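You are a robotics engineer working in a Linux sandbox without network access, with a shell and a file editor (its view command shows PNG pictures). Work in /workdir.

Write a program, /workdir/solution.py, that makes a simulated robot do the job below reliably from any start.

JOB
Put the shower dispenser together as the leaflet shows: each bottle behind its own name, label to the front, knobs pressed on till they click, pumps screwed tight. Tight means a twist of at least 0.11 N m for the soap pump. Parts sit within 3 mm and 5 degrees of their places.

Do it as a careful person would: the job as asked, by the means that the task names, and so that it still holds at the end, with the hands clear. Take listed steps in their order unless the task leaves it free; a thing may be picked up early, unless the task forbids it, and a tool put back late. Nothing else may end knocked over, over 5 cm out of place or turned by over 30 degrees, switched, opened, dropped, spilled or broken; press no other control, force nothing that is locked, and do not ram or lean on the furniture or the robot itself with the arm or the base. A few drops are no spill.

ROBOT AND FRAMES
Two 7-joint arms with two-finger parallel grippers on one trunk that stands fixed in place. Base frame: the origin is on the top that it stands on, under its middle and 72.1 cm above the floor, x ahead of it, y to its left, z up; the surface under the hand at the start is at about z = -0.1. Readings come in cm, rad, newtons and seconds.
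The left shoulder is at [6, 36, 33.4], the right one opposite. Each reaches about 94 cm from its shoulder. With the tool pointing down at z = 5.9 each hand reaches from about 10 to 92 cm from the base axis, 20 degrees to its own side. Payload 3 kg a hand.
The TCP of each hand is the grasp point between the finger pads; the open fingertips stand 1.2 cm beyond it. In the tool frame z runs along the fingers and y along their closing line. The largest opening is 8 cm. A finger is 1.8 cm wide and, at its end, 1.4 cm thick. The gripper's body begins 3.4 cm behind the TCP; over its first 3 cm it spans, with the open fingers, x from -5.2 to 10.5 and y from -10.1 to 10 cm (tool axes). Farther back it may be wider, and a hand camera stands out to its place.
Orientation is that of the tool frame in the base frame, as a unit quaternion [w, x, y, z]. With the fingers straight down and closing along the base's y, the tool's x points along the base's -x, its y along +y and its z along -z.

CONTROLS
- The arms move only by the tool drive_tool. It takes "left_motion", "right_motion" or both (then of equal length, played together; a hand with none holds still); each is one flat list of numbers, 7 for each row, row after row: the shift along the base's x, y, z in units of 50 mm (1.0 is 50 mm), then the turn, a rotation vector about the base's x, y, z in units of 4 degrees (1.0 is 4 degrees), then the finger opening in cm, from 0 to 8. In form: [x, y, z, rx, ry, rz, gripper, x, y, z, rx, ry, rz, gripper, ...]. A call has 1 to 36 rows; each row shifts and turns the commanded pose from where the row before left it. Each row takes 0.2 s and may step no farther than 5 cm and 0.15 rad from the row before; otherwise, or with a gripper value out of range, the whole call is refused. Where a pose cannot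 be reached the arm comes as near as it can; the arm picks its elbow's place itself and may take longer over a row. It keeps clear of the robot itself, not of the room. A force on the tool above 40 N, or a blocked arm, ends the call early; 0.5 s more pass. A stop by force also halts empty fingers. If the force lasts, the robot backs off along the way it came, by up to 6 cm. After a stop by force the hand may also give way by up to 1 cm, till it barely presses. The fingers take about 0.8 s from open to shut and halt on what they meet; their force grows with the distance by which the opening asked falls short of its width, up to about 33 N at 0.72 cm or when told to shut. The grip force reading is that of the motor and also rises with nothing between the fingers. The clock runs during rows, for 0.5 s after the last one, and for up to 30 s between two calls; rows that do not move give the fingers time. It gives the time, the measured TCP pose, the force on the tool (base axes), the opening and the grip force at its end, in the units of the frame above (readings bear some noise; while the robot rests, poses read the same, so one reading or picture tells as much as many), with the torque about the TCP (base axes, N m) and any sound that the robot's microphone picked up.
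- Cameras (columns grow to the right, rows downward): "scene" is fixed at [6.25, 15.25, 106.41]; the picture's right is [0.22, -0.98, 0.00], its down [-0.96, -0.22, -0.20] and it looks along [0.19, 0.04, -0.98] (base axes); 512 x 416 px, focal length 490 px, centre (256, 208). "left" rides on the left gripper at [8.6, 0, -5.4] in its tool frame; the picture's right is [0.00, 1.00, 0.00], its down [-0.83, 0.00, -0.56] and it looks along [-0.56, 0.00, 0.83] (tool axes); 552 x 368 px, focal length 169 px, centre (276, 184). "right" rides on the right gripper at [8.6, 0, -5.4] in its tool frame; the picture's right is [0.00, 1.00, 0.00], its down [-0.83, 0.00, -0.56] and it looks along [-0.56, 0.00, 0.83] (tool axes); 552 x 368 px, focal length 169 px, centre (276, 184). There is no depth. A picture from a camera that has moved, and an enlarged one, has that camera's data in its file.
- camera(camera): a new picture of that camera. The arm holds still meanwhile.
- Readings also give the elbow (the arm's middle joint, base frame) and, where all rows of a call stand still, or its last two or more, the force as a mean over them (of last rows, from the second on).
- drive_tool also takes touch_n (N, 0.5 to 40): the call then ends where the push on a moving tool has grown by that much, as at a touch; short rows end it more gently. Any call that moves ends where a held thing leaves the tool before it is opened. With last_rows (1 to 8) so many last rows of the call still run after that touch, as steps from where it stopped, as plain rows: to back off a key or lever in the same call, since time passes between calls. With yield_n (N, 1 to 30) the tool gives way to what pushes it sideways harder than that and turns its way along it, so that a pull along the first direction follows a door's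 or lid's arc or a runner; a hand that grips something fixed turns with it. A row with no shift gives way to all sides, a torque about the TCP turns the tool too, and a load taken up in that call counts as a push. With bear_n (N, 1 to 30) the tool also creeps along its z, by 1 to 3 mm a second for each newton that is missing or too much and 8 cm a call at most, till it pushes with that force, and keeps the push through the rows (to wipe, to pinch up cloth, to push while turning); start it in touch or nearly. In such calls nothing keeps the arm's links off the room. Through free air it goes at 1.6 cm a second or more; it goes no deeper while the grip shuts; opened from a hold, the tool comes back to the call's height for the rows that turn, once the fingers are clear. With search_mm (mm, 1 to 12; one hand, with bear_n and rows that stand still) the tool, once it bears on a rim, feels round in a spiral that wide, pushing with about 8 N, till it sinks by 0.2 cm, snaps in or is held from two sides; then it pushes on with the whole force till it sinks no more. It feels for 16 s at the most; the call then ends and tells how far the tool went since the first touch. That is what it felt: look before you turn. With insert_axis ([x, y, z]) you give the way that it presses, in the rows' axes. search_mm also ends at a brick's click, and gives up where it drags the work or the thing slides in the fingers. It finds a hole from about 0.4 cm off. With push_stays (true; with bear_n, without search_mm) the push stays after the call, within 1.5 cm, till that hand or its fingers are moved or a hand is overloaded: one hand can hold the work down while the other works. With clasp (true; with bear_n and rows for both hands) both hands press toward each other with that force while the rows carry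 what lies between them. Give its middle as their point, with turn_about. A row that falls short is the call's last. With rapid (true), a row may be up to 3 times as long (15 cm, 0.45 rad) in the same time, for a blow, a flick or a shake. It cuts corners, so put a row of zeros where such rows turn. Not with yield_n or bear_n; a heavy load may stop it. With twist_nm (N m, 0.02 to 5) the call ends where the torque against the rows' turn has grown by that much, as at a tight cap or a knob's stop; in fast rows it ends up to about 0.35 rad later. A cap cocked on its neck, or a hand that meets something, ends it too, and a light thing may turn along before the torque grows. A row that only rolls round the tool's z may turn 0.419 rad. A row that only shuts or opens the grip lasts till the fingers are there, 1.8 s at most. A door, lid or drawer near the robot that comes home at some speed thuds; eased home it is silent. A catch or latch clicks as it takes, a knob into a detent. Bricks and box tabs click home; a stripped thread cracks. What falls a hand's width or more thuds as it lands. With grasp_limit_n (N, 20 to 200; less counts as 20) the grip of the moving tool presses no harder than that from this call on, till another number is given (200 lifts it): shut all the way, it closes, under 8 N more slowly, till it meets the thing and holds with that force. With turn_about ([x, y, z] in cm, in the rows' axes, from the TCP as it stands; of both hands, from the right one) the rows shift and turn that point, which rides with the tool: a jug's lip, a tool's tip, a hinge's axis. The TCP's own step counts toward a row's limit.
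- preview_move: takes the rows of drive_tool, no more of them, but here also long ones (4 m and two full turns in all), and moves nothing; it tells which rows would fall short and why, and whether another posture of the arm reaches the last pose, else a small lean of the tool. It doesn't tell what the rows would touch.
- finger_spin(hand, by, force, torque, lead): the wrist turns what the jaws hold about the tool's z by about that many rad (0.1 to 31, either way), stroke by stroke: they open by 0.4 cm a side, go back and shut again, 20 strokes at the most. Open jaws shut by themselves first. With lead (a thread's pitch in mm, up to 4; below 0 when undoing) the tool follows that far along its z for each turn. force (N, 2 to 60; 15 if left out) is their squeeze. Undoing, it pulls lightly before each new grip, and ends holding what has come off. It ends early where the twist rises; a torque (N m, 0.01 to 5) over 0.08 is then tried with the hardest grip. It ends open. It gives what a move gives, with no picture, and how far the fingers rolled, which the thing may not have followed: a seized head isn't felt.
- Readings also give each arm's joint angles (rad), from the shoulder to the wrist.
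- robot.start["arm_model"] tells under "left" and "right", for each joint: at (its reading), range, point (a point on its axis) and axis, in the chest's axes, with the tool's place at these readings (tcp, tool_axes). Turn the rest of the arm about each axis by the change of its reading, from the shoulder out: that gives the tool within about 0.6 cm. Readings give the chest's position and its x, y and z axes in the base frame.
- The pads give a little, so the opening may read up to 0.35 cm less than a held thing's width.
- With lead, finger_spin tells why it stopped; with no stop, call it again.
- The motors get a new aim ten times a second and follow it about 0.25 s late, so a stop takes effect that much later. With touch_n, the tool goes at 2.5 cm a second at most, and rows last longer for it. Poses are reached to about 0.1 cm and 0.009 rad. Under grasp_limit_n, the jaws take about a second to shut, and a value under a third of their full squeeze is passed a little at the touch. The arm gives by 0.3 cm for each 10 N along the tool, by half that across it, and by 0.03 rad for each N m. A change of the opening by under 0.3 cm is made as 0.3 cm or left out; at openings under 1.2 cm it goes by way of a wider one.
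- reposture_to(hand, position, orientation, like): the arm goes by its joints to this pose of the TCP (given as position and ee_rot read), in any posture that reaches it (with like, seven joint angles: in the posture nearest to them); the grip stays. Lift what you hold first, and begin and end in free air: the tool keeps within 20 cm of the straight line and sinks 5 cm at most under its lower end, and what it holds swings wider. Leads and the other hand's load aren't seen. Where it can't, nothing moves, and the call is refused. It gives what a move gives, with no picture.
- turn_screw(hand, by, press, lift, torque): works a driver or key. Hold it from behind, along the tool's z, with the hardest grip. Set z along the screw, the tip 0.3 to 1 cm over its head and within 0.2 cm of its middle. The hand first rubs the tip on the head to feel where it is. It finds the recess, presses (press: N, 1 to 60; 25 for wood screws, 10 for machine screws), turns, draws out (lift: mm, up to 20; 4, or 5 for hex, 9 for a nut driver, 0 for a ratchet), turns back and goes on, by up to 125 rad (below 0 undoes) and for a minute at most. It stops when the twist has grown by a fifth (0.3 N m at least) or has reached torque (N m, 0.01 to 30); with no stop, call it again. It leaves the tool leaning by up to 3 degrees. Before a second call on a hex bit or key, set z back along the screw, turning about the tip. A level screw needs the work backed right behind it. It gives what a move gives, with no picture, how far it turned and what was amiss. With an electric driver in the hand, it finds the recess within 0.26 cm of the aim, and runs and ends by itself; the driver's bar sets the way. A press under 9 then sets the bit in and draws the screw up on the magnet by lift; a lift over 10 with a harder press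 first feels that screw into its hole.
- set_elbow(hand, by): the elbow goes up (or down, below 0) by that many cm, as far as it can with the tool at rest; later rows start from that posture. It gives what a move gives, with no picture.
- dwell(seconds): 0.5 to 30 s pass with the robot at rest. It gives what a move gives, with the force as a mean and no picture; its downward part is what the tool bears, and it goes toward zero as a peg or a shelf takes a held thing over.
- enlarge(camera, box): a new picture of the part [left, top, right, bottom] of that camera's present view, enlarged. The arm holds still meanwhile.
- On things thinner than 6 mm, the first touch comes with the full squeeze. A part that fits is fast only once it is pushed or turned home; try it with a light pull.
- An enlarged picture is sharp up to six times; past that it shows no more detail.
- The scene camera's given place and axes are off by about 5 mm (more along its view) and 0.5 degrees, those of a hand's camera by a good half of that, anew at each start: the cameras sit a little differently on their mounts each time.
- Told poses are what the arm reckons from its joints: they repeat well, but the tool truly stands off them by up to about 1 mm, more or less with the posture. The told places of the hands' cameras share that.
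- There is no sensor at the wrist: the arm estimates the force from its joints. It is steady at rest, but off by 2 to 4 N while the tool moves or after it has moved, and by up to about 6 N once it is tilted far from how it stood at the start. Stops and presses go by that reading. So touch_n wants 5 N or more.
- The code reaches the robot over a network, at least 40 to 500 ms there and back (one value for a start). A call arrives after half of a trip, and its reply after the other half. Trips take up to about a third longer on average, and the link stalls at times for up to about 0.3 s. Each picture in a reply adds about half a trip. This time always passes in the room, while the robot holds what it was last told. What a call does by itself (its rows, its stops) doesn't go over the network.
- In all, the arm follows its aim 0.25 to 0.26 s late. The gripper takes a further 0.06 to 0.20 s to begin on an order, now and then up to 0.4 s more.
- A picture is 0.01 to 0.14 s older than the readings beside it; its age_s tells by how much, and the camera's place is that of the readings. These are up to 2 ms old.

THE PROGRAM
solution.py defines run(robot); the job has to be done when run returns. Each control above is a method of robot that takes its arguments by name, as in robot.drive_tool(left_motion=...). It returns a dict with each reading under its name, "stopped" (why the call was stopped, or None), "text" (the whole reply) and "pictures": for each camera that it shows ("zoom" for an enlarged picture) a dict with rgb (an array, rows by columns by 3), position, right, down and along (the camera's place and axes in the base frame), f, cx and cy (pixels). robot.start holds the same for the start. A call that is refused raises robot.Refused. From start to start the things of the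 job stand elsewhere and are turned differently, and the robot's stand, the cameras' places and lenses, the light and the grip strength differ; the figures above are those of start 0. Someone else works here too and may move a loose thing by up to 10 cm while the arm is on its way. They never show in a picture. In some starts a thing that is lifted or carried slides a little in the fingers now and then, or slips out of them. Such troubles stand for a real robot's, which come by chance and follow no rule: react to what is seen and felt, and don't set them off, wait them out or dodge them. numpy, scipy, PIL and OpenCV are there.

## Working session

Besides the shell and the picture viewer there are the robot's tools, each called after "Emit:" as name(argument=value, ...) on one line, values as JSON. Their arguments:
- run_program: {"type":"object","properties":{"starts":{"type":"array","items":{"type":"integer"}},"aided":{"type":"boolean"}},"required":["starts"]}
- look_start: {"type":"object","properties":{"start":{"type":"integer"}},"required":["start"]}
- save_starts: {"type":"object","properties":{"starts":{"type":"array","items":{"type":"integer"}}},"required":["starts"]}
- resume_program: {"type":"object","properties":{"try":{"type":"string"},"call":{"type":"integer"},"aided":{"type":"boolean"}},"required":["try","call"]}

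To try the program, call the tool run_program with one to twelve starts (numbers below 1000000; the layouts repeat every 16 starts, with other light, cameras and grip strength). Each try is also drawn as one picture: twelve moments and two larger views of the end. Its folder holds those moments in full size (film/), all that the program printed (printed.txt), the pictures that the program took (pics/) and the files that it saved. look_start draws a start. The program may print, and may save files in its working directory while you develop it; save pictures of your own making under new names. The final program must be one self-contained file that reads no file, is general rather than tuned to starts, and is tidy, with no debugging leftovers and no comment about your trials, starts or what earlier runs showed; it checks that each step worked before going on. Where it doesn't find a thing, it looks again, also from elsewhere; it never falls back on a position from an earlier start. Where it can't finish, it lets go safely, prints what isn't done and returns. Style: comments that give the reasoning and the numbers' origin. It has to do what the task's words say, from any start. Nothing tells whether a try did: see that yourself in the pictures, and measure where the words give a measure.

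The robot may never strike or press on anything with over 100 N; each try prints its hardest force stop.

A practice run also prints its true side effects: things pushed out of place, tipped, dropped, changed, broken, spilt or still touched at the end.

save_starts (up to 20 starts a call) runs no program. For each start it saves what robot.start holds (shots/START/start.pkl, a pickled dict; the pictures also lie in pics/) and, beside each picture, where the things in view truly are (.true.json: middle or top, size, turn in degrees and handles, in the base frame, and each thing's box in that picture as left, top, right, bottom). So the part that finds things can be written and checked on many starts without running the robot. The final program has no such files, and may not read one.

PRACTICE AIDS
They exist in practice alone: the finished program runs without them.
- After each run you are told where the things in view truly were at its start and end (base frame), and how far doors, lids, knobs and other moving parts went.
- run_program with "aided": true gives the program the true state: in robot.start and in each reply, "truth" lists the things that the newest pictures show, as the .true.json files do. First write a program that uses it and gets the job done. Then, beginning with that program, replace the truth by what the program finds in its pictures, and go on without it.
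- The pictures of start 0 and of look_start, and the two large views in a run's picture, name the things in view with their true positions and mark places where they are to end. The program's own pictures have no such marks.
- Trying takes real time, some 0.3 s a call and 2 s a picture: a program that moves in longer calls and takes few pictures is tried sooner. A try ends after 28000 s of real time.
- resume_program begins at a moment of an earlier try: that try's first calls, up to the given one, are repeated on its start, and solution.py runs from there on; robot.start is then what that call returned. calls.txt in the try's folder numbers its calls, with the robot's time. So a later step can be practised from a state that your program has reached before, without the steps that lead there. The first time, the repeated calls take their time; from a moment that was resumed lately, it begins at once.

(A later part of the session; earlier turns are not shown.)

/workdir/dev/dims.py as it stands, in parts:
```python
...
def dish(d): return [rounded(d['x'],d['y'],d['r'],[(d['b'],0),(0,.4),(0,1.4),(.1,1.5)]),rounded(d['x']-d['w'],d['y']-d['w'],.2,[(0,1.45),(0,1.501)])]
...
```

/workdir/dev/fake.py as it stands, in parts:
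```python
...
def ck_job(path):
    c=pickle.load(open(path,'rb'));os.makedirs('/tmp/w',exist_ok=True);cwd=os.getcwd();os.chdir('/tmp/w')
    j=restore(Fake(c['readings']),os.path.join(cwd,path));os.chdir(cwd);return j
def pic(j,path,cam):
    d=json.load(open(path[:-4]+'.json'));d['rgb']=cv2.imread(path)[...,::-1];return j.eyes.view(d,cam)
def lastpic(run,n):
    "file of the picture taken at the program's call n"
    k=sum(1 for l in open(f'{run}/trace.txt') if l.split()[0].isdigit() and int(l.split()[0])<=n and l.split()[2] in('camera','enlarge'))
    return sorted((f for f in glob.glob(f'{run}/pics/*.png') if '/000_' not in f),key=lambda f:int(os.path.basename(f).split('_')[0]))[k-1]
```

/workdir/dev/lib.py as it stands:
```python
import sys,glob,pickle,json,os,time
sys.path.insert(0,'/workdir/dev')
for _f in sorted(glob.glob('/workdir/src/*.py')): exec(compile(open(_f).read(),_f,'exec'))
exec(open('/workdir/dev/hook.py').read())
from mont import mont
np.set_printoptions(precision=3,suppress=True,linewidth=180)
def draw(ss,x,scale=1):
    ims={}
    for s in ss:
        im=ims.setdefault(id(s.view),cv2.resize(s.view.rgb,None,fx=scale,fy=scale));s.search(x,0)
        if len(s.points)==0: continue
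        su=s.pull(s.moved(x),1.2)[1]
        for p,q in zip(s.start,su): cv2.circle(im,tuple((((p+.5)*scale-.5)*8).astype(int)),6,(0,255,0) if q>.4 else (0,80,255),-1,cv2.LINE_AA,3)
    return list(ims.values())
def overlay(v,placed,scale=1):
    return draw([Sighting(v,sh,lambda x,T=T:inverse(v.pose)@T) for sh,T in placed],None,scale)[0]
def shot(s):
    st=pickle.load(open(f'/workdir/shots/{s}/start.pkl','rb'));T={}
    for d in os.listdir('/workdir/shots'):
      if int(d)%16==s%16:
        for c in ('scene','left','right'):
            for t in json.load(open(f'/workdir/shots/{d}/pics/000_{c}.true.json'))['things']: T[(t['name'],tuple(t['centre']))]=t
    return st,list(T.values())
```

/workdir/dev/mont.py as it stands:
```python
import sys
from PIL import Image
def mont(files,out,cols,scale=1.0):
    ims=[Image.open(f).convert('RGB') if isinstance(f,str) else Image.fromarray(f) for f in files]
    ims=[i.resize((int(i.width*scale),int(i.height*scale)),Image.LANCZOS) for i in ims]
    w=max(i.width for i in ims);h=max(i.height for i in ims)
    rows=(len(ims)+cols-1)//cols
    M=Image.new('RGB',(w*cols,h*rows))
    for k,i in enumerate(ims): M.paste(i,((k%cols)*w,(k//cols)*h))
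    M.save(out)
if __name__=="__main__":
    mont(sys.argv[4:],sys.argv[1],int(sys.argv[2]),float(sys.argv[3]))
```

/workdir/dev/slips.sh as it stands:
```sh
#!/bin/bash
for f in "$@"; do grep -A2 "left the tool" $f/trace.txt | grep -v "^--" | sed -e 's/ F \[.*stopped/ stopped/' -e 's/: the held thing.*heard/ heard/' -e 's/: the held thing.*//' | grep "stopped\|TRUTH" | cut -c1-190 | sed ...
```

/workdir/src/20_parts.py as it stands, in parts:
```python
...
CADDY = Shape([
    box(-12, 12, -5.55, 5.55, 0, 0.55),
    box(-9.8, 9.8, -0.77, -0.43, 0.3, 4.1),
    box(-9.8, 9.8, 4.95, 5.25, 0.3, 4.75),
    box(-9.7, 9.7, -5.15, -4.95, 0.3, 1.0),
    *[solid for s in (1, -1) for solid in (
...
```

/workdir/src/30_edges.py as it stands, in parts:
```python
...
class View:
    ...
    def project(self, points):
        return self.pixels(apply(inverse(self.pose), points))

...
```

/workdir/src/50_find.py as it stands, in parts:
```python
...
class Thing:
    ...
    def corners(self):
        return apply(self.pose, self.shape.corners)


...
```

Emit:
run_program(starts=[1,4,5,6,7,9,10,11,14,16,17,19], aided=true)

```text
start 1: the program ran to its end; ended at 1022 s after 543 calls; force stops 0; side effects: none; picture: runs/031_start1/film.png
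truly, at the start (base frame, cm): dispenser caddy middle [37.7, 24.5, 5.5], turned -68.0 degrees; drip dish middle [22.1, 9.9, 0.3], turned -81.0 degrees; shampoo bottle middle [20.1, 53.1, 5.5], turned -82.0 degrees; conditioner bottle middle [27.5, 64.0, 5.5], turned -132.0 degrees; body wash bottle middle [29.6, 42.9, 5.5], turned -104.0 degrees; locking bar middle [38.9, 53.1, 0.8], turned -91.0 degrees; lock knob middle [34.8, 7.3, 0.5], turned -99.0 degrees; lock knob middle [29.6, 5.3, 0.5], turned -114.0 degrees; soap pump middle [38.3, 3.1, 6.8], turned -91.0 degrees; soap pump middle [38.2, -3.9, 6.8], turned -91.0 degrees; soap pump middle [38.1, -10.9, 6.8], turned -91.0 degrees; leaflet middle [59.4, 28.4, 12.8], turned -89.0 degrees
truly, at the end (base frame, cm): dispenser caddy middle [37.7, 24.5, 5.5], turned -68.0 degrees; drip dish middle [35.1, 23.5, 1.1], turned -68.0 degrees; shampoo bottle middle [37.3, 31.6, 6.3], turned -70.0 degrees; conditioner bottle middle [39.8, 25.3, 6.3], turned -70.0 degrees; body wash bottle middle [42.3, 19.0, 6.3], turned -70.0 degrees; locking bar middle [39.8, 25.3, 9.8], turned 111.0 degrees; lock knob middle [35.8, 35.3, 11.2], turned -154.0 degrees; soap pump middle [41.4, 18.6, 8.3], turned -70.0 degrees; soap pump middle [38.9, 25.0, 8.3], turned -70.0 degrees; soap pump middle [36.4, 31.3, 8.3], turned -70.0 degrees; leaflet middle [59.4, 28.4, 12.8], turned -89.0 degrees
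The dispenser is put together.

start 4: the program ran to its end; ended at 254 s after 167 calls; force stops 0; side effects: none; picture: runs/031_start4/film.png
truly, at the start (base frame, cm): dispenser caddy middle [39.7, -20.9, 6.0], turned -63.0 degrees; drip dish middle [21.3, -45.5, 0.7], turned -73.0 degrees; shampoo bottle middle [31.1, 10.2, 5.9], turned -77.0 degrees; conditioner bottle middle [19.7, 11.1, 5.9], turned -118.0 degrees; body wash bottle middle [22.7, -3.3, 5.9], turned -79.0 degrees; locking bar middle [44.3, 10.0, 1.3], turned -96.0 degrees; lock knob middle [23.1, -30.2, 1.0], turned -125.0 degrees; lock knob middle [29.9, -47.1, 1.0], turned -107.0 degrees; soap pump middle [39.5, -40.5, 7.2], turned -95.0 degrees; soap pump middle [38.8, -47.5, 7.2], turned -95.0 degrees; soap pump middle [38.2, -54.5, 7.2], turned -95.0 degrees; leaflet middle [63.5, -32.3, 13.2], turned -95.0 degrees
truly, at the end (base frame, cm): dispenser caddy middle [39.7, -20.9, 6.0], turned -63.0 degrees; drip dish middle [37.2, -22.1, 1.5], turned 116.0 degrees; shampoo bottle middle [38.7, -13.8, 6.7], turned -63.0 degrees; conditioner bottle middle [19.5, 22.7, 2.6], turned 114.0 degrees; body wash bottle middle [22.7, -3.3, 5.9], turned -79.0 degrees; locking bar middle [44.3, 10.0, 1.3], turned -96.0 degrees; lock knob middle [23.1, -30.2, 1.0], turned -125.0 degrees; lock knob middle [29.9, -47.1, 1.0], turned -107.0 degrees; soap pump middle [39.5, -40.5, 7.2], turned -95.0 degrees; soap pump middle [38.8, -47.5, 7.2], turned -95.0 degrees; soap pump middle [38.2, -54.5, 7.2], turned -95.0 degrees
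conditioner bottle: the conditioner bottle slipped out of the fingers
conditioner bottle: the conditioner bottle is out of reach
conditioner bottle: the conditioner bottle is out of reach
conditioner bottle: the conditioner bottle is out of reach
conditioner bottle: the conditioner bottle is out of reach
conditioner bottle: the conditioner bottle is out of reach
conditioner bottle: the conditioner bottle is out of reach
conditioner bottle: the conditioner bottle is out of reach
conditioner bottle: the conditioner bottle is out of reach
conditioner bottle: the conditioner bottle is out of reach
conditioner bottle: the conditioner bottle is out of reach
conditioner bottle: the conditioner bottle is out of reach
Not done: conditioner bottle, body wash bottle, locking bar, first knob, second knob, first pump, second pump, third pump

start 5: the program ran to its end; ended at 993 s after 596 calls; force stops 0; side effects: none; picture: runs/031_start5/film.png
truly, at the start (base frame, cm): dispenser caddy middle [29.7, -21.5, 5.9], turned -74.0 degrees; drip dish middle [20.1, -53.7, 0.6], turned -96.0 degrees; shampoo bottle middle [14.5, -3.4, 5.8], turned -66.0 degrees; conditioner bottle middle [20.9, 10.4, 5.8], turned -86.0 degrees; body wash bottle middle [15.5, -12.6, 5.8], turned -84.0 degrees; locking bar middle [37.3, 5.4, 1.2], turned -93.0 degrees; lock knob middle [31.0, -39.0, 0.9], turned -97.0 degrees; soap pump middle [34.7, -44.5, 7.1], turned -93.0 degrees; soap pump middle [34.3, -51.5, 7.1], turned -93.0 degrees; soap pump middle [34.0, -58.5, 7.1], turned -93.0 degrees; leaflet middle [52.8, -14.6, 13.1], turned -92.0 degrees
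truly, at the end (base frame, cm): dispenser caddy middle [29.7, -21.5, 5.9], turned -74.0 degrees; drip dish middle [26.9, -22.3, 1.4], turned 106.0 degrees; shampoo bottle middle [30.0, -14.3, 6.6], turned -75.0 degrees; conditioner bottle middle [31.9, -20.9, 6.6], turned -75.0 degrees; body wash bottle middle [33.8, -27.4, 6.6], turned -75.0 degrees; locking bar middle [31.8, -20.9, 10.1], turned -74.0 degrees; lock knob middle [28.8, -10.5, 11.5], turned 12.0 degrees; lock knob middle [34.9, -31.2, 11.5], turned -70.0 degrees; soap pump middle [32.8, -27.6, 8.6], turned -76.0 degrees; soap pump middle [29.0, -14.6, 8.6], turned -75.0 degrees; soap pump middle [30.9, -21.1, 8.6], turned -76.0 degrees; leaflet middle [52.8, -14.6, 13.1], turned -92.0 degrees
The dispenser is put together.

start 6: the program ran to its end; ended at 1000 s after 572 calls; force stops 0; side effects: none; picture: runs/031_start6/film.png
truly, at the start (base frame, cm): dispenser caddy middle [36.9, -14.2, 5.8], turned -105.0 degrees; drip dish middle [24.1, -42.4, 0.5], turned -68.0 degrees; shampoo bottle middle [17.1, 12.4, 5.7], turned -72.0 degrees; conditioner bottle middle [31.4, 14.9, 5.7], turned -136.0 degrees; body wash bottle middle [19.5, 1.8, 5.7], turned -119.0 degrees; locking bar middle [39.6, 14.7, 1.1], turned -90.0 degrees; lock knob middle [34.0, -33.8, 0.8], turned -70.0 degrees; lock knob middle [33.2, -40.7, 0.8], turned -122.0 degrees; soap pump middle [39.9, -35.3, 7.0], turned -90.0 degrees; soap pump middle [39.9, -42.3, 7.0], turned -90.0 degrees; soap pump middle [40.0, -49.3, 7.0], turned -90.0 degrees; leaflet middle [60.9, -15.6, 13.1], turned -81.0 degrees
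truly, at the end (base frame, cm): dispenser caddy middle [36.9, -14.2, 5.8], turned -105.0 degrees; drip dish middle [34.2, -13.5, 1.3], turned 75.0 degrees; shampoo bottle middle [40.8, -8.2, 6.5], turned -106.0 degrees; conditioner bottle middle [39.1, -14.8, 6.5], turned -106.0 degrees; body wash bottle middle [37.3, -21.4, 6.5], turned -106.0 degrees; locking bar middle [39.1, -14.8, 10.0], turned -104.0 degrees; lock knob middle [36.3, -25.3, 11.5], turned -145.0 degrees; lock knob middle [41.8, -4.4, 11.5], turned -145.0 degrees; soap pump middle [38.1, -14.5, 8.5], turned -106.0 degrees; soap pump middle [39.8, -8.0, 8.5], turned -106.0 degrees; soap pump middle [36.4, -21.1, 8.5], turned -106.0 degrees; leaflet middle [60.9, -15.6, 13.1], turned -81.0 degrees
The dispenser is put together.

start 7: the program ran to its end; ended at 1433 s after 719 calls; force stops 0; side effects: none; picture: runs/031_start7/film.png
truly, at the start (base frame, cm): dispenser caddy middle [33.5, -24.8, 5.2], turned -98.0 degrees; drip dish middle [17.9, -46.3, -0.1], turned -94.0 degrees; shampoo bottle middle [18.1, 6.4, 5.1], turned -72.0 degrees; conditioner bottle middle [14.1, 15.3, 5.1], turned -76.0 degrees; body wash bottle middle [13.9, -10.7, 5.1], turned -60.0 degrees; locking bar middle [36.3, 6.3, 0.5], turned -92.0 degrees; lock knob middle [28.1, -43.2, 0.2], turned -92.0 degrees; lock knob middle [24.5, -52.4, 0.2], turned -115.0 degrees; soap pump middle [34.6, -43.7, 6.4], turned -92.0 degrees; soap pump middle [34.4, -50.7, 6.4], turned -92.0 degrees; soap pump middle [34.2, -57.7, 6.4], turned -92.0 degrees; leaflet middle [58.3, -19.9, 12.4], turned -97.0 degrees
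truly, at the end (base frame, cm): dispenser caddy middle [33.5, -24.8, 5.2], turned -98.0 degrees; drip dish middle [30.8, -24.4, 0.7], turned 82.0 degrees; shampoo bottle middle [36.7, -18.4, 5.9], turned -100.0 degrees; conditioner bottle middle [35.7, -25.1, 5.9], turned -100.0 degrees; body wash bottle middle [34.8, -31.8, 5.9], turned -100.0 degrees; locking bar middle [35.7, -25.1, 9.4], turned -98.0 degrees; lock knob middle [34.2, -35.8, 10.8], turned 48.0 degrees; lock knob middle [37.3, -14.4, 10.8], turned -69.0 degrees; soap pump middle [35.7, -18.2, 7.9], turned -99.0 degrees; soap pump middle [34.8, -24.9, 7.9], turned -100.0 degrees; soap pump middle [33.8, -31.6, 7.9], turned -100.0 degrees; leaflet middle [58.3, -19.9, 12.4], turned -97.0 degrees
drip dish: the drip dish has slid in the fingers, so its way is planned anew
drip dish: the drip dish has slid in the fingers, so its way is planned anew
conditioner bottle: the conditioner bottle slipped out of the fingers
The dispenser is put together.

start 9: the program ran to its end; ended at 264 s after 134 calls; force stops 0; side effects: none; picture: runs/031_start9/film.png
truly, at the start (base frame, cm): dispenser caddy middle [26.9, -14.1, 5.6], turned -53.0 degrees; drip dish middle [33.3, -41.6, 0.3], turned -73.0 degrees; shampoo bottle middle [6.1, 9.6, 5.5], turned -8.0 degrees; conditioner bottle middle [-3.8, 19.7, 5.5], turned -77.0 degrees; body wash bottle middle [5.6, -10.1, 5.5], turned -34.0 degrees; locking bar middle [12.8, 15.5, 0.9], turned -42.0 degrees; lock knob middle [42.9, -26.8, 0.6], turned -42.0 degrees; lock knob middle [43.8, -34.7, 0.6], turned -44.0 degrees; soap pump middle [46.3, -21.3, 6.8], turned -47.0 degrees; soap pump middle [51.0, -26.5, 6.8], turned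 -47.0 degrees; soap pump middle [55.8, -31.6, 6.8], turned -47.0 degrees; leaflet middle [44.0, 5.2, 12.9], turned -50.0 degrees
truly, at the end (base frame, cm): dispenser caddy middle [26.9, -14.1, 5.6], turned -53.0 degrees; drip dish middle [24.9, -16.0, 1.4], turned -53.0 degrees; shampoo bottle middle [24.5, -7.3, 6.3], turned -53.0 degrees; conditioner bottle middle [-3.8, 19.7, 5.5], turned -77.0 degrees; body wash bottle middle [5.6, -10.1, 5.5], turned -34.0 degrees; locking bar middle [12.8, 15.5, 0.9], turned -42.0 degrees; lock knob middle [42.9, -26.8, 0.6], turned -42.0 degrees; lock knob middle [43.8, -34.7, 0.6], turned -44.0 degrees; soap pump middle [46.3, -21.3, 6.8], turned -47.0 degrees; soap pump middle [51.0, -26.5, 6.8], turned -47.0 degrees; soap pump middle [55.8, -31.6, 6.8], turned -47.0 degrees; leaflet middle [44.0, 5.2, 12.9], turned -50.0 degrees
conditioner bottle: the label of the conditioner bottle was not seen
conditioner bottle: the label of the conditioner bottle was not seen
conditioner bottle: the label of the conditioner bottle was not seen
conditioner bottle: the label of the conditioner bottle was not seen
conditioner bottle: the label of the conditioner bottle was not seen
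conditioner bottle: the label of the conditioner bottle was not seen
conditioner bottle: the label of the conditioner bottle was not seen
conditioner bottle: the label of the conditioner bottle was not seen
conditioner bottle: the label of the conditioner bottle was not seen
conditioner bottle: the label of the conditioner bottle was not seen
conditioner bottle: the label of the conditioner bottle was not seen
conditioner bottle: the label of the conditioner bottle was not seen
Not done: conditioner bottle, body wash bottle, locking bar, first knob, second knob, first pump, second pump, third pump

start 10: the program ran to its end; ended at 1018 s after 600 calls; force stops 0; side effects: none; picture: runs/031_start10/film.png
truly, at the start (base frame, cm): dispenser caddy middle [39.2, -21.3, 5.2], turned -67.0 degrees; drip dish middle [17.7, -44.0, 0.0], turned -101.0 degrees; shampoo bottle middle [19.3, 9.8, 5.2], turned -54.0 degrees; conditioner bottle middle [34.0, 10.6, 5.2], turned -116.0 degrees; body wash bottle middle [22.4, -10.3, 5.2], turned -109.0 degrees; locking bar middle [42.4, 10.1, 0.5], turned -95.0 degrees; lock knob middle [32.0, -37.0, 0.2], turned -69.0 degrees; lock knob middle [28.5, -45.1, 0.2], turned -115.0 degrees; soap pump middle [37.3, -40.4, 6.5], turned -96.0 degrees; soap pump middle [36.6, -47.3, 6.5], turned -96.0 degrees; soap pump middle [35.9, -54.3, 6.5], turned -96.0 degrees; leaflet middle [61.9, -19.2, 12.5], turned -96.0 degrees
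truly, at the end (base frame, cm): dispenser caddy middle [39.2, -21.3, 5.2], turned -67.0 degrees; drip dish middle [36.5, -22.4, 0.8], turned 113.0 degrees; shampoo bottle middle [38.6, -14.1, 6.0], turned -68.0 degrees; conditioner bottle middle [41.3, -20.4, 6.0], turned -68.0 degrees; body wash bottle middle [44.0, -26.6, 6.0], turned -68.0 degrees; locking bar middle [41.3, -20.4, 9.4], turned -66.0 degrees; lock knob middle [37.0, -10.5, 10.9], turned -76.0 degrees; lock knob middle [45.5, -30.3, 10.9], turned 176.0 degrees; soap pump middle [43.0, -27.0, 8.0], turned -69.0 degrees; soap pump middle [37.7, -14.5, 8.0], turned -69.0 degrees; soap pump middle [40.3, -20.7, 8.0], turned -69.0 degrees; leaflet middle [61.9, -19.2, 12.5], turned -96.0 degrees
drip dish: the drip dish did not go down into its place
shampoo bottle: the shampoo bottle slipped out of the fingers
The dispenser is put together.

start 11: the program ran to its end; ended at 1016 s after 617 calls; force stops 0; side effects: none; picture: runs/031_start11/film.png
truly, at the start (base frame, cm): dispenser caddy middle [35.6, -16.7, 5.9], turned -96.0 degrees; drip dish middle [18.8, -31.8, 0.6], turned -110.0 degrees; shampoo bottle middle [20.5, -1.0, 5.8], turned -90.0 degrees; conditioner bottle middle [34.8, 9.1, 5.8], turned -86.0 degrees; body wash bottle middle [28.0, 1.5, 5.8], turned -79.0 degrees; locking bar middle [43.1, 9.4, 1.2], turned -93.0 degrees; lock knob middle [28.3, -39.8, 0.9], turned -87.0 degrees; lock knob middle [26.5, -48.6, 0.9], turned -60.0 degrees; soap pump middle [40.8, -40.6, 7.1], turned -93.0 degrees; soap pump middle [40.4, -47.6, 7.1], turned -93.0 degrees; soap pump middle [40.1, -54.6, 7.1], turned -93.0 degrees; leaflet middle [56.0, -23.5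, 13.1], turned -93.0 degrees
truly, at the end (base frame, cm): dispenser caddy middle [35.6, -16.7, 5.9], turned -96.0 degrees; drip dish middle [32.8, -16.5, 1.4], turned -96.0 degrees; shampoo bottle middle [38.5, -10.2, 6.6], turned -98.0 degrees; conditioner bottle middle [37.8, -17.0, 6.6], turned -98.0 degrees; body wash bottle middle [37.1, -23.7, 6.6], turned -98.0 degrees; locking bar middle [37.8, -17.0, 10.1], turned -96.0 degrees; lock knob middle [36.6, -27.7, 11.5], turned -95.0 degrees; lock knob middle [39.0, -6.2, 11.5], turned -108.0 degrees; soap pump middle [37.6, -10.1, 8.6], turned -96.0 degrees; soap pump middle [36.8, -16.8, 8.6], turned -97.0 degrees; soap pump middle [36.1, -23.6, 8.6], turned -98.0 degrees; leaflet middle [56.0, -23.5, 13.1], turned -93.0 degrees
drip dish: the drip dish is not where it was
first pump: the first pump is not where it was
The dispenser is put together.

start 14: the program ran to its end; ended at 1078 s after 590 calls; force stops 0; side effects: none; picture: runs/031_start14/film.png
truly, at the start (base frame, cm): dispenser caddy middle [30.4, -16.5, 5.2], turned -78.0 degrees; drip dish middle [24.1, -45.7, -0.1], turned -69.0 degrees; shampoo bottle middle [12.2, 6.1, 5.1], turned -87.0 degrees; conditioner bottle middle [24.3, 13.7, 5.1], turned -66.0 degrees; body wash bottle middle [13.9, -4.0, 5.1], turned -85.0 degrees; locking bar middle [37.1, 14.1, 0.5], turned -80.0 degrees; lock knob middle [30.3, -32.2, 0.2], turned -77.0 degrees; lock knob middle [34.7, -49.1, 0.2], turned -88.0 degrees; soap pump middle [41.5, -36.6, 6.4], turned -85.0 degrees; soap pump middle [42.2, -43.6, 6.4], turned -85.0 degrees; soap pump middle [42.8, -50.6, 6.4], turned -85.0 degrees; leaflet middle [60.3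, -3.1, 12.4], turned -90.0 degrees
truly, at the end (base frame, cm): dispenser caddy middle [30.4, -16.5, 5.2], turned -78.0 degrees; drip dish middle [27.6, -17.1, 0.7], turned 102.0 degrees; shampoo bottle middle [31.2, -9.4, 5.9], turned -80.0 degrees; conditioner bottle middle [32.6, -16.1, 5.9], turned -80.0 degrees; body wash bottle middle [34.0, -22.7, 5.9], turned -80.0 degrees; locking bar middle [32.5, -16.1, 9.4], turned -78.0 degrees; lock knob middle [34.8, -26.7, 10.8], turned -127.0 degrees; lock knob middle [30.4, -5.5, 10.8], turned -5.0 degrees; soap pump middle [30.2, -9.6, 7.9], turned -80.0 degrees; soap pump middle [31.6, -16.3, 7.9], turned -80.0 degrees; soap pump middle [33.0, -22.9, 7.9], turned -79.0 degrees; leaflet middle [60.3, -3.1, 12.4], turned -90.0 degrees
second knob: the second knob is not where it was
The dispenser is put together.

start 16: the program ran to its end; ended at 1068 s after 531 calls; force stops 0; side effects: none; picture: runs/031_start16/film.png
truly, at the start (base frame, cm): dispenser caddy middle [39.4, 28.3, 5.4], turned -102.0 degrees; drip dish middle [16.3, 7.1, 0.2], turned -77.0 degrees; shampoo bottle middle [28.1, 55.7, 5.4], turned -43.0 degrees; conditioner bottle middle [14.3, 57.1, 5.4], turned -129.0 degrees; body wash bottle middle [28.8, 44.9, 5.4], turned -89.0 degrees; locking bar middle [37.1, 56.2, 0.7], turned -84.0 degrees; lock knob middle [23.1, 6.1, 0.4], turned -102.0 degrees; lock knob middle [36.1, -1.5, 0.4], turned -98.0 degrees; soap pump middle [41.9, 6.4, 6.7], turned -84.0 degrees; soap pump middle [42.6, -0.5, 6.7], turned -84.0 degrees; soap pump middle [43.3, -7.5, 6.7], turned -84.0 degrees; leaflet middle [59.0, 33.9, 12.7], turned -85.0 degrees
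truly, at the end (base frame, cm): dispenser caddy middle [39.4, 28.3, 5.4], turned -102.0 degrees; drip dish middle [36.7, 29.0, 1.2], turned 78.0 degrees; shampoo bottle middle [43.0, 34.5, 6.2], turned -103.0 degrees; conditioner bottle middle [41.6, 27.9, 6.2], turned -103.0 degrees; body wash bottle middle [40.2, 21.2, 6.2], turned -103.0 degrees; locking bar middle [41.6, 27.9, 9.7], turned -102.0 degrees; lock knob middle [43.8, 38.4, 11.1], turned -22.0 degrees; lock knob middle [39.4, 17.3, 11.1], turned -48.0 degrees; soap pump middle [39.2, 21.4, 8.2], turned -104.0 degrees; soap pump middle [40.6, 28.1, 8.2], turned -104.0 degrees; soap pump middle [42.0, 34.8, 8.2], turned -104.0 degrees; leaflet middle [59.0, 33.9, 12.7], turned -85.0 degrees
The dispenser is put together.

start 17: the program ran to its end; ended at 878 s after 536 calls; force stops 0; side effects: none; picture: runs/031_start17/film.png
truly, at the start (base frame, cm): dispenser caddy middle [37.7, 24.5, 5.5], turned -68.0 degrees; drip dish middle [22.1, 9.9, 0.2], turned -81.0 degrees; shampoo bottle middle [20.1, 53.1, 5.4], turned -82.0 degrees; conditioner bottle middle [27.5, 64.0, 5.4], turned -132.0 degrees; body wash bottle middle [29.6, 42.9, 5.4], turned -104.0 degrees; locking bar middle [38.9, 53.1, 0.8], turned -91.0 degrees; lock knob middle [34.8, 7.3, 0.5], turned -99.0 degrees; lock knob middle [29.6, 5.3, 0.5], turned -114.0 degrees; soap pump middle [38.3, 3.1, 6.7], turned -91.0 degrees; soap pump middle [38.2, -3.9, 6.7], turned -91.0 degrees; soap pump middle [38.1, -10.9, 6.7], turned -91.0 degrees; leaflet middle [59.4, 28.4, 12.7], turned -89.0 degrees
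truly, at the end (base frame, cm): dispenser caddy middle [37.7, 24.5, 5.5], turned -68.0 degrees; drip dish middle [35.1, 23.5, 1.0], turned -68.0 degrees; shampoo bottle middle [37.3, 31.6, 6.2], turned -70.0 degrees; conditioner bottle middle [39.8, 25.3, 6.2], turned -70.0 degrees; body wash bottle middle [42.3, 19.0, 6.2], turned -70.0 degrees; locking bar middle [39.8, 25.3, 9.7], turned 112.0 degrees; lock knob middle [35.8, 35.3, 11.1], turned 103.0 degrees; lock knob middle [43.8, 15.3, 11.1], turned -120.0 degrees; soap pump middle [41.4, 18.6, 8.2], turned -70.0 degrees; soap pump middle [38.9, 25.0, 8.2], turned -70.0 degrees; soap pump middle [36.4, 31.3, 8.2], turned -69.0 degrees; leaflet middle [59.4, 28.4, 12.7], turned -89.0 degrees
The dispenser is put together.

start 19: the program ran to its end; ended at 919 s after 568 calls; force stops 1, the hardest at 40 N; side effects: none; picture: runs/031_start19/film.png
truly, at the start (base frame, cm): dispenser caddy middle [39.1, -25.3, 5.3], turned -94.0 degrees; drip dish middle [23.6, -50.3, 0.0], turned -57.0 degrees; shampoo bottle middle [16.3, -5.7, 5.2], turned -69.0 degrees; conditioner bottle middle [30.5, 14.1, 5.2], turned -106.0 degrees; body wash bottle middle [29.0, -2.4, 5.2], turned -113.0 degrees; locking bar middle [41.3, 6.2, 0.6], turned -87.0 degrees; lock knob middle [33.4, -46.5, 0.3], turned -102.0 degrees; lock knob middle [34.2, -55.7, 0.3], turned -62.0 degrees; soap pump middle [42.8, -44.4, 6.5], turned -89.0 degrees; soap pump middle [42.9, -51.4, 6.5], turned -89.0 degrees; soap pump middle [43.1, -58.4, 6.5], turned -89.0 degrees; leaflet middle [63.2, -15.7, 12.5], turned -80.0 degrees
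truly, at the end (base frame, cm): dispenser caddy middle [38.9, -25.3, 5.3], turned -94.0 degrees; drip dish middle [36.2, -25.1, 0.8], turned 86.0 degrees; shampoo bottle middle [41.7, -18.7, 6.0], turned -96.0 degrees; conditioner bottle middle [41.2, -25.5, 6.0], turned -96.0 degrees; body wash bottle middle [40.7, -32.2, 6.0], turned -96.0 degrees; locking bar middle [41.1, -25.5, 9.5], turned -94.0 degrees; lock knob middle [41.9, -14.7, 10.9], turned -74.0 degrees; lock knob middle [40.4, -36.2, 10.9], turned -8.0 degrees; soap pump middle [40.2, -25.4, 8.0], turned -96.0 degrees; soap pump middle [40.7, -18.6, 8.0], turned -95.0 degrees; soap pump middle [39.7, -32.1, 8.0], turned -95.0 degrees; leaflet middle [63.2, -15.7, 12.5], turned -80.0 degrees
drip dish: the drip dish did not go down into its place
drip dish: the drip dish did not go down into its place
The dispenser is put together.
```

```bash
cd /workdir; dev/slips.sh runs/031_* | cut -c1-200; for s in 19 10 7; do echo == $s; sed -n '/^checkpoint 0/,/^checkpoint 1 /p' runs/031_start$s/log.txt | cut -c1-150 | grep -v "legs\|^checkpoint t"; done; echo == 11; grep -B6 -A6 "first pump: the" runs/031_start11/log.txt | cut -c1-150
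```

```text
031_start10 121 226.4 drive_tool {'right_motion': ([-0.09, -0.65, 13.24, 1.85, -2.19, -1.03], 6, 0.0)} -> [19.11, 9.46, 19.46] stopped in row 3 (right hand)
031_start10    TRUTH shampoo bottle [25.7, 15.8, 1.9] -46.0 89
031_start4 143 223.5 drive_tool {'right_motion': ([0.48, -0.17, 13.06, 2.61, 1.95, -1.08], 6, 0.0)} -> [20.14, 10.91, 27.01] stopped in row 6 (right hand)
031_start4    TRUTH conditioner bottle [19.0, 22.3, 3.8] -68.0 80
031_start7 220 464.1 drive_tool {'right_motion': ([-0.06, -8.69, 17.02, 10.46, -16.09, 11.64], 8, 0.0)} -> [14.03, 6.43, 30.04] stopped in row 8 (right hand)
031_start7    TRUTH conditioner bottle [24.8, 22.9, 3.2] -25.0 98
== 19
checkpoint 0 call 40
take drip dish right 3.96 [0.00 -1.85 1.80 yaw -0.0 tilt 154.2] [-0.32  0.26 -0.25  2.87  0.52  0.49 -0.11]
find drip dish 0.66 [23.64 -50.32 -0.59 yaw 123.5 tilt 0.0]
   width 0.23
   grip [ 0.04 -0.09 -0.03] [ 0.68 -0.53 -0.01] 0.82
   caddy [-0.05 0.16 0.01 yaw -0.0 tilt 0.0] 0.83 [-0.05 0.16 0.01 yaw -0.0 tilt 0.0] 0.83
   grip [-0.01  0.01 -0.04] [ 0.05 -0.04  0.17] 0.75
   lowered [0.02 -0.03 0.04 yaw -0.2 tilt 0.1] [-2.3 -0.8  0.4] False
   lowered [-0.11 -0.01 0.32 yaw -0.0 tilt 0.6] [-3.1 -0.6  3.1] True
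   FELT [-0.54 -0.11 0.33 yaw -0.2 tilt 1.0]
   lowered [-0.55 -0.11 0.32 yaw -0.1 tilt 0.9] [-2.5 -0.6 -0.3] True
drip dish: the drip dish did not go down into its place
TROUBLE at call 72
   caddy [0.03 -0.12 0.00 yaw -0.0 tilt 0.0] 0.82 [0.02 -0.11 0.00 yaw -0.1 tilt 0.0] 0.82
   grip [ 0.18 -0.    0.05] [-0.41 -1.66 -0.14] 0.73
   lowered [-0.06 -0.01 0.03 yaw -0.0 tilt 0.3] [-1.  -0.4 -0.2] False
   lowered [-0.05 -0.03 0.32 yaw -0.1 tilt 0.3] [-1.5 -0.5  0.7] True
   FELT [-0.32 -0.29 0.38 yaw -0.3 tilt 1.6]
   lowered [-0.33 -0.28 0.36 yaw -0.3 tilt 1.5] [-0.2 -1.   0.5] True
drip dish: the drip dish did not go down into its place
TROUBLE at call 92
   caddy [-0.03 -0.11 0.01 yaw -0.0 tilt 0.0] 0.82 [-0.05 -0.10 0.01 yaw -0.2 tilt 0.0] 0.82
   grip [-0.19  0.01 -0.05] [ 0.2  -1.24  0.04] 0.77
   lowered [0.01 -0.02 -0.00 yaw 0.1 tilt 0.2] [-1.7 -0.6 -0.2] False
   lowered [-0.02 -0.03 0.06 yaw -0.1 tilt 0.1] [-1.  -0.7  0.5] True
   caddy [-0.00 -0.09 -0.01 yaw -0.1 tilt 0.0] 0.75 [-0.00 -0.09 -0.01 yaw -0.1 tilt 0.0] 0.75
   seat drip dish [-0.02 -0.02 -0.01 yaw -0.0 tilt 0.0] 0.71 [-0.14 -0.23 1.03 yaw 1.7 tilt 6.0] 0.71
checkpoint 1 call 119
== 10
checkpoint 0 call 37
take drip dish right 7.42 [-7.00 -1.85 1.80 yaw -0.0 tilt 180.0] [-0.37  0.34 -0.16  2.86  2.34  0.07 -1.12]
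find drip dish 0.36 [17.66 -43.77 -0.65 yaw 79.5 tilt 0.0]
   width 0.23
   grip [ 0.1  -0.04 -0.01] [ 0.84 -0.14 -0.26] 0.81
   caddy [0.01 0.21 0.04 yaw 0.0 tilt 0.0] 0.79 [0.04 0.25 0.03 yaw 0.5 tilt 0.0] 0.8
   grip [ 0.03 -0.03 -0.03] [ 0.05 -0.19 -0.02] 0.75
   lowered [-0.05 0.02 -0.05 yaw 0.1 tilt 0.1] [-1.4  0.5 -0.8] False
   lowered [0.01 -0.05 0.43 yaw 0.0 tilt 0.3] [-5.  -0.9  0.8] True
   FELT [-0.36 -0.23 0.36 yaw 0.1 tilt 0.6]
   lowered [-0.40 -0.23 0.37 yaw 0.1 tilt 0.8] [ 3.3  1.4 -1.9] True
drip dish: the drip dish did not go down into its place
TROUBLE at call 74
   caddy [0.02 -0.00 0.03 yaw 0.0 tilt 0.0] 0.79 [0.05 0.04 0.02 yaw 0.5 tilt 0.0] 0.8
   grip [-0.02  0.02 -0.01] [-0.32 -1.28  0.07] 0.75
   lowered [-0.10 -0.01 -0.00 yaw 0.1 tilt 0.1] [ 0.3  0.6 -0.6] False
   lowered [0.06 -0.01 0.36 yaw -0.3 tilt 0.2] [-4.9 -2.2 -0.6] True
   FELT [0.18 -0.22 -0.01 yaw -0.3 tilt 0.8]
   lowered [0.18 -0.21 -0.02 yaw -0.3 tilt 0.8] [ 0.1  0.4 -0.1] True
   caddy [-0.07 -0.13 -0.01 yaw -0.2 tilt 0.0] 0.64 [-0.07 -0.13 -0.01 yaw -0.2 tilt 0.0] 0.64
   seat drip dish [-0.05 -0.16 -0.02 yaw -0.0 tilt 0.0] 0.67 [-0.02 -0.11 -0.11 yaw 0.4 tilt 1.4] 0.66
checkpoint 1 call 103
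== 7
checkpoint 0 call 52
take drip dish right 6.65 [-3.50 -1.85 1.80 yaw -0.0 tilt 171.4] [-1.17  0.36  0.58  2.89  1.89 -0.07 -0.88]
find drip dish 0.58 [17.83 -46.15 -0.68 yaw 86.3 tilt 0.0]
   width 0.22
   grip [ 0.1  -0.01  0.09] [-0.25  0.21 -0.  ] 0.72
   caddy [-0.05 0.13 0.02 yaw 0.0 tilt 0.0] 0.81 [-0.03 0.14 0.02 yaw 0.3 tilt 0.0] 0.81
   grip [-0.66  0.03 -0.11] [-0.2  -9.25  0.02] 0.75
drip dish: the drip dish has slid in the fingers, so its way is planned anew
TROUBLE at call 83
   caddy [0.00 -0.04 0.01 yaw 0.0 tilt 0.0] 0.82 [0.00 -0.04 0.01 yaw 0.0 tilt 0.0] 0.82
   grip [0.54 0.01 0.23] [-0.75 -6.87 -0.15] 0.75
drip dish: the drip dish has slid in the fingers, so its way is planned anew
TROUBLE at call 95
   station [45.55 29.43 -0.69 yaw 51.9 tilt 0.0]
   grip [ 0.08 -0.02  0.07] [-0.23 -0.34 -0.18] 0.78
   lowered [0.04 0.08 0.11 yaw 0.3 tilt 0.4] [-1.  -0.6  1.9] True
take drip dish left 0.75 [0.00 -1.85 1.80 yaw 180.0 tilt 180.0] [ 0.19  0.42  0.    2.61 -0.    0.12  1.09]
find drip dish 0.59 [45.53 29.65 -0.69 yaw 52.1 tilt 0.0]
   width 0.22
   grip [ 0.02 -0.    0.09] [-0.38  0.28 -0.2 ] 0.79
   caddy [0.08 0.04 -0.00 yaw -0.0 tilt 0.0] 0.73 [0.07 0.04 -0.01 yaw -0.3 tilt 0.0] 0.73
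   grip [-0.03 -0.03 -0.02] [-0.01 -0.31  0.08] 0.76
   lowered [-0.03 0.06 -0.07 yaw 0.2 tilt 0.2] [-0.4  0.3  2.1] False
   lowered [0.02 -0.03 -0.07 yaw -0.0 tilt 0.2] [-2.9  0.1  1.6] True
   caddy [-0.06 -0.16 -0.01 yaw 0.0 tilt 0.0] 0.76 [-0.06 -0.16 -0.01 yaw -0.0 tilt 0.0] 0.76
   seat drip dish [-0.03 -0.05 -0.00 yaw 0.1 tilt 0.0] 0.74 [-0.36 -0.38 1.05 yaw 2.1 tilt 6.3] 0.76
checkpoint 1 call 155
== 11
   caddy [-0.04 -0.02 0.06 yaw -0.0 tilt 0.0] 0.71 [-0.04 -0.02 0.06 yaw -0.0 tilt 0.0] 0.71
   seat second knob [-0.03 -0.00 0.00 yaw 0.0 tilt 0.0] 0.82 [-0.14 0.09 0.12 yaw 0.0 tilt 1.3] 0.78
checkpoint 7 call 372
take first pump right 0.53 [0.00 0.00 4.00 yaw -90.0 tilt 180.0] [-0.13 -0.13 -0.    2.85 -0.    0.42 -0.07]
   legs 2 drift [ 0. -0.  0.  0. -0. -0.  0.]
find first pump 0.03 [41.76 -40.64 9.38 yaw -92.8 tilt 0.0]
first pump: the first pump is not where it was
TROUBLE at call 381
checkpoint t381 call 381
seek first pump 0.32 [41.74 -40.61 9.42 yaw -92.4 tilt 0.0]
checkpoint x399 call 399
      trial [41.78 -40.62 9.31 yaw -92.2 tilt 0.2] 0.77 0.64
      trial [43.01 -38.50 10.51 yaw -3.0 tilt 43.4] 0.39 0.18
```

```bash
cd /workdir; for r in runs/031_* runs/028_start15 runs/027_start{0,12,13}; do echo "$r $(sed -n '/^checkpoint 0/,/^checkpoint 1 /p' $r/log.txt | grep -E "^take|   caddy|lowered|   seat" | sed -e 's/ tilt [0-9.]*//g' -e 's/\] 0\.[0-9]* \[.*/]/' -e 's/take drip dish \([a-z]*\) [0-9.]* \(\[[^]]*\]\).*/\1 \2/' -e 's/ yaw / /' -e 's/   //' | grep -v False | head -6| tr '\n' ' ')" | cut -c6-260; done; python dev/mont.py /tmp/m.png 2 1 runs/031_start19/v003_caddy.jpg runs/031_start10/v003_caddy.jpg $(ls runs/031_start11/*pick.jpg | sed -n '9,10p')
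```

```text
031_start1 right [0.00 1.85 1.80 180.0] caddy [-0.04 0.24 0.04 0.0] lowered [0.04 0.06 -0.02 -0.1] [-3.3 -0.4  0.9] True caddy [0.02 -0.16 -0.00 0.0] seat drip dish [0.01 0.05 0.01 -0.1] 
031_start10 right [-7.00 -1.85 1.80 -0.0] caddy [0.01 0.21 0.04 0.0] lowered [0.01 -0.05 0.43 0.0] [-5.  -0.9  0.8] True lowered [-0.40 -0.23 0.37 0.1] [ 3.3  1.4 -1.9] True caddy [0.02 -0.00 0.03 0.0] lowered [0.06 -0.01 0.36 -0.3] [-4.9 -2.2 -0.6] True 
031_start11 left [7.00 -1.85 1.80 -0.0] lowered [-0.08 -0.13 -0.01 0.3] [-0.3 -0.8  1.5] True left [0.00 -1.85 1.80 180.0] left [0.00 1.85 1.80 -0.0] caddy [0.00 0.17 -0.01 -0.0] lowered [-0.02 0.04 -0.08 -0.0] [-1.4 -1.3  3.8] True 
031_start14 left [3.50 -1.85 1.80 180.0] left [3.50 -1.85 1.80 -0.0] left [0.00 -1.85 1.80 180.0] right [0.00 -1.85 1.80 -0.0] caddy [-0.03 0.06 0.03 -0.0] lowered [0.03 0.05 0.14 0.4] [-2.3  1.8  1.2] True 
031_start16 right [0.00 -1.85 1.80 180.0] caddy [-0.04 0.17 0.10 -0.0] lowered [-0.13 -0.05 0.21 0.1] [-2.3  0.1  1. ] True caddy [0.07 -0.08 -0.04 -0.2] seat drip dish [-0.04 0.01 0.01 -0.2] 
031_start17 right [0.00 1.85 1.80 180.0] caddy [-0.06 0.15 0.02 -0.0] lowered [0.04 0.04 -0.01 -0.1] [ 0.3 -2.6  2. ] True caddy [0.02 -0.07 -0.01 0.0] seat drip dish [-0.00 0.07 0.00 -0.1] 
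031_start19 right [0.00 -1.85 1.80 -0.0] caddy [-0.05 0.16 0.01 -0.0] lowered [-0.11 -0.01 0.32 -0.0] [-3.1 -0.6  3.1] True lowered [-0.55 -0.11 0.32 -0.1] [-2.5 -0.6 -0.3] True caddy [0.03 -0.12 0.00 -0.0] lowered [-0.05 -0.03 0.32 -0.1] [-1.5 -0.5  0.7]
031_start4 right [0.00 -1.85 1.80 180.0] caddy [-0.03 -0.01 -0.00 -0.0] lowered [0.02 -0.00 0.10 -0.2] [ 0.1  0.3 -0.2] True caddy [0.04 0.02 0.04 -0.0] seat drip dish [-0.01 -0.06 -0.01 -0.2] 
031_start5 right [-3.50 -1.85 1.80 -0.0] lowered [-0.04 0.10 0.12 0.3] [-0.8 -1.2  0.2] True left [0.00 -1.85 1.80 180.0] caddy [-0.02 0.04 0.00 -0.0] lowered [-0.02 -0.04 0.01 0.1] [ 1.3 -0.9  0.6] True caddy [0.02 -0.08 0.03 0.1] 
031_start6 left [0.00 -1.85 1.80 180.0] left [0.00 -1.85 1.80 -0.0] left [3.50 -1.85 1.80 180.0] left [0.00 -1.85 1.80 180.0] right [0.00 -1.85 1.80 -0.0] caddy [0.04 0.18 0.05 0.0] 
031_start7 right [-3.50 -1.85 1.80 -0.0] caddy [-0.05 0.13 0.02 0.0] caddy [0.00 -0.04 0.01 0.0] lowered [0.04 0.08 0.11 0.3] [-1.  -0.6  1.9] True left [0.00 -1.85 1.80 180.0] caddy [0.08 0.04 -0.00 -0.0] 
031_start9 left [3.50 1.85 1.80 -0.0] caddy [0.09 0.20 0.02 -0.0] lowered [-0.12 0.01 0.09 -0.1] [ 0.3  1.2 -0.4] True caddy [-0.05 -0.26 -0.02 -0.0] seat drip dish [-0.26 -0.03 -0.00 0.3] 
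028_start15 left [0.00 -1.85 1.80 -0.0] left [0.00 -1.85 1.80 180.0] left [0.00 -1.85 1.80 180.0] left [0.00 -1.85 1.80 -0.0] left [-3.50 -1.85 1.80 -0.0] left [-3.50 -1.85 1.80 180.0] 
027_start0 right [0.00 -1.85 1.80 180.0] caddy [0.00 0.00 0.01 0.0] 0.8 lowered [-0.10 -0.00 -0.04 -0.1] [-1.2  0.   1.1] True caddy [-0.03 0.05 0.04 -0.1] 0.73 seat drip dish [-0.03 -0.24 0.77 -1.4] 0.67 
027_start12 left [-7.00 -1.85 1.80 180.0] caddy [0.07 0.18 -0.05 -0.3] 0.75 lowered [0.05 -0.04 0.11 -0.1] [-4.4  0.4  2. ] True caddy [-0.06 -0.11 -0.01 0.4] 0.74 seat drip dish [0.05 -0.14 0.37 0.0] 0.76 
027_start13 right [0.00 -1.85 1.80 180.0] right [0.00 -1.85 1.80 -0.0] lowered [-0.03 0.12 0.03 0.2] [ 3.1  2.1 -1.1] True left [0.00 -1.85 1.80 180.0] caddy [-0.00 0.07 0.04 -0.5] 0.79 lowered [0.07 -0.05 -0.10 -0.0] [-3.  -1.3  3. ] True 
```

View /tmp/m.png

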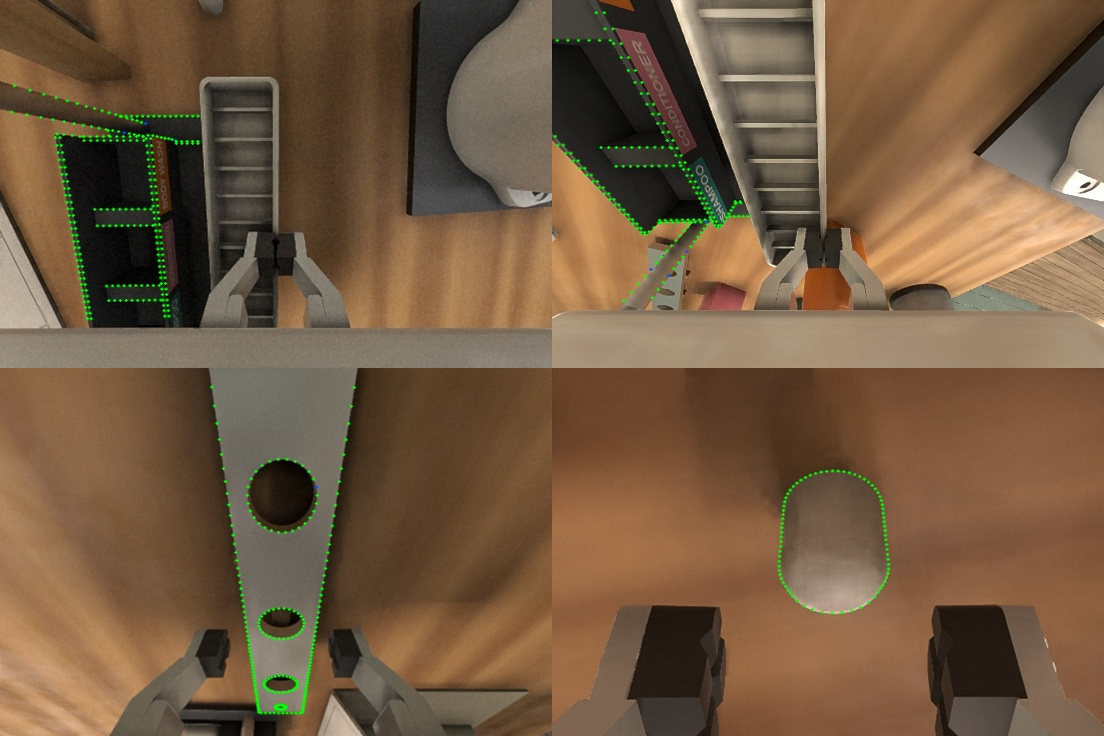

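```bash
cd /workdir; cat > /tmp/t.py <<'EOF'
import sys;sys.path.insert(0,'/workdir/dev')
from fake import *
ims=[]
for s in (19,1):
    run=f'runs/031_start{s}';j=ck_job(run+'/ck_0.pkl')
    ns=[int(l.split()[0]) for l in open(run+'/trace.txt') if l.split()[0].isdigit() and int(l.split()[0])>j.robot.n and l.split()[2]=='enlarge']
    v=pic(j,lastpic(run,ns[2]),'right');v.opening=.23
    c=j.kit.caddy;j.kit.dish.pose=None
    v.rgb=np.uint8(np.clip((v.rgb/255.)**.55*255,0,255))
    im=overlay(v,[(CADDY,c.pose)],3);p=v.project(c.corners());lo=np.clip(p.min(0)*3-20,0,None).astype(int)
    ims.append(im[150:1000,lo[0]:lo[0]+700] if s==19 else im[150:1000,int(min(lo[0],950)):int(min(lo[0],950))+700])
cv2.imwrite('/tmp/m.png',np.hstack(ims)[...,::-1])
EOF
python /tmp/t.py
```

```text
(no output)
```

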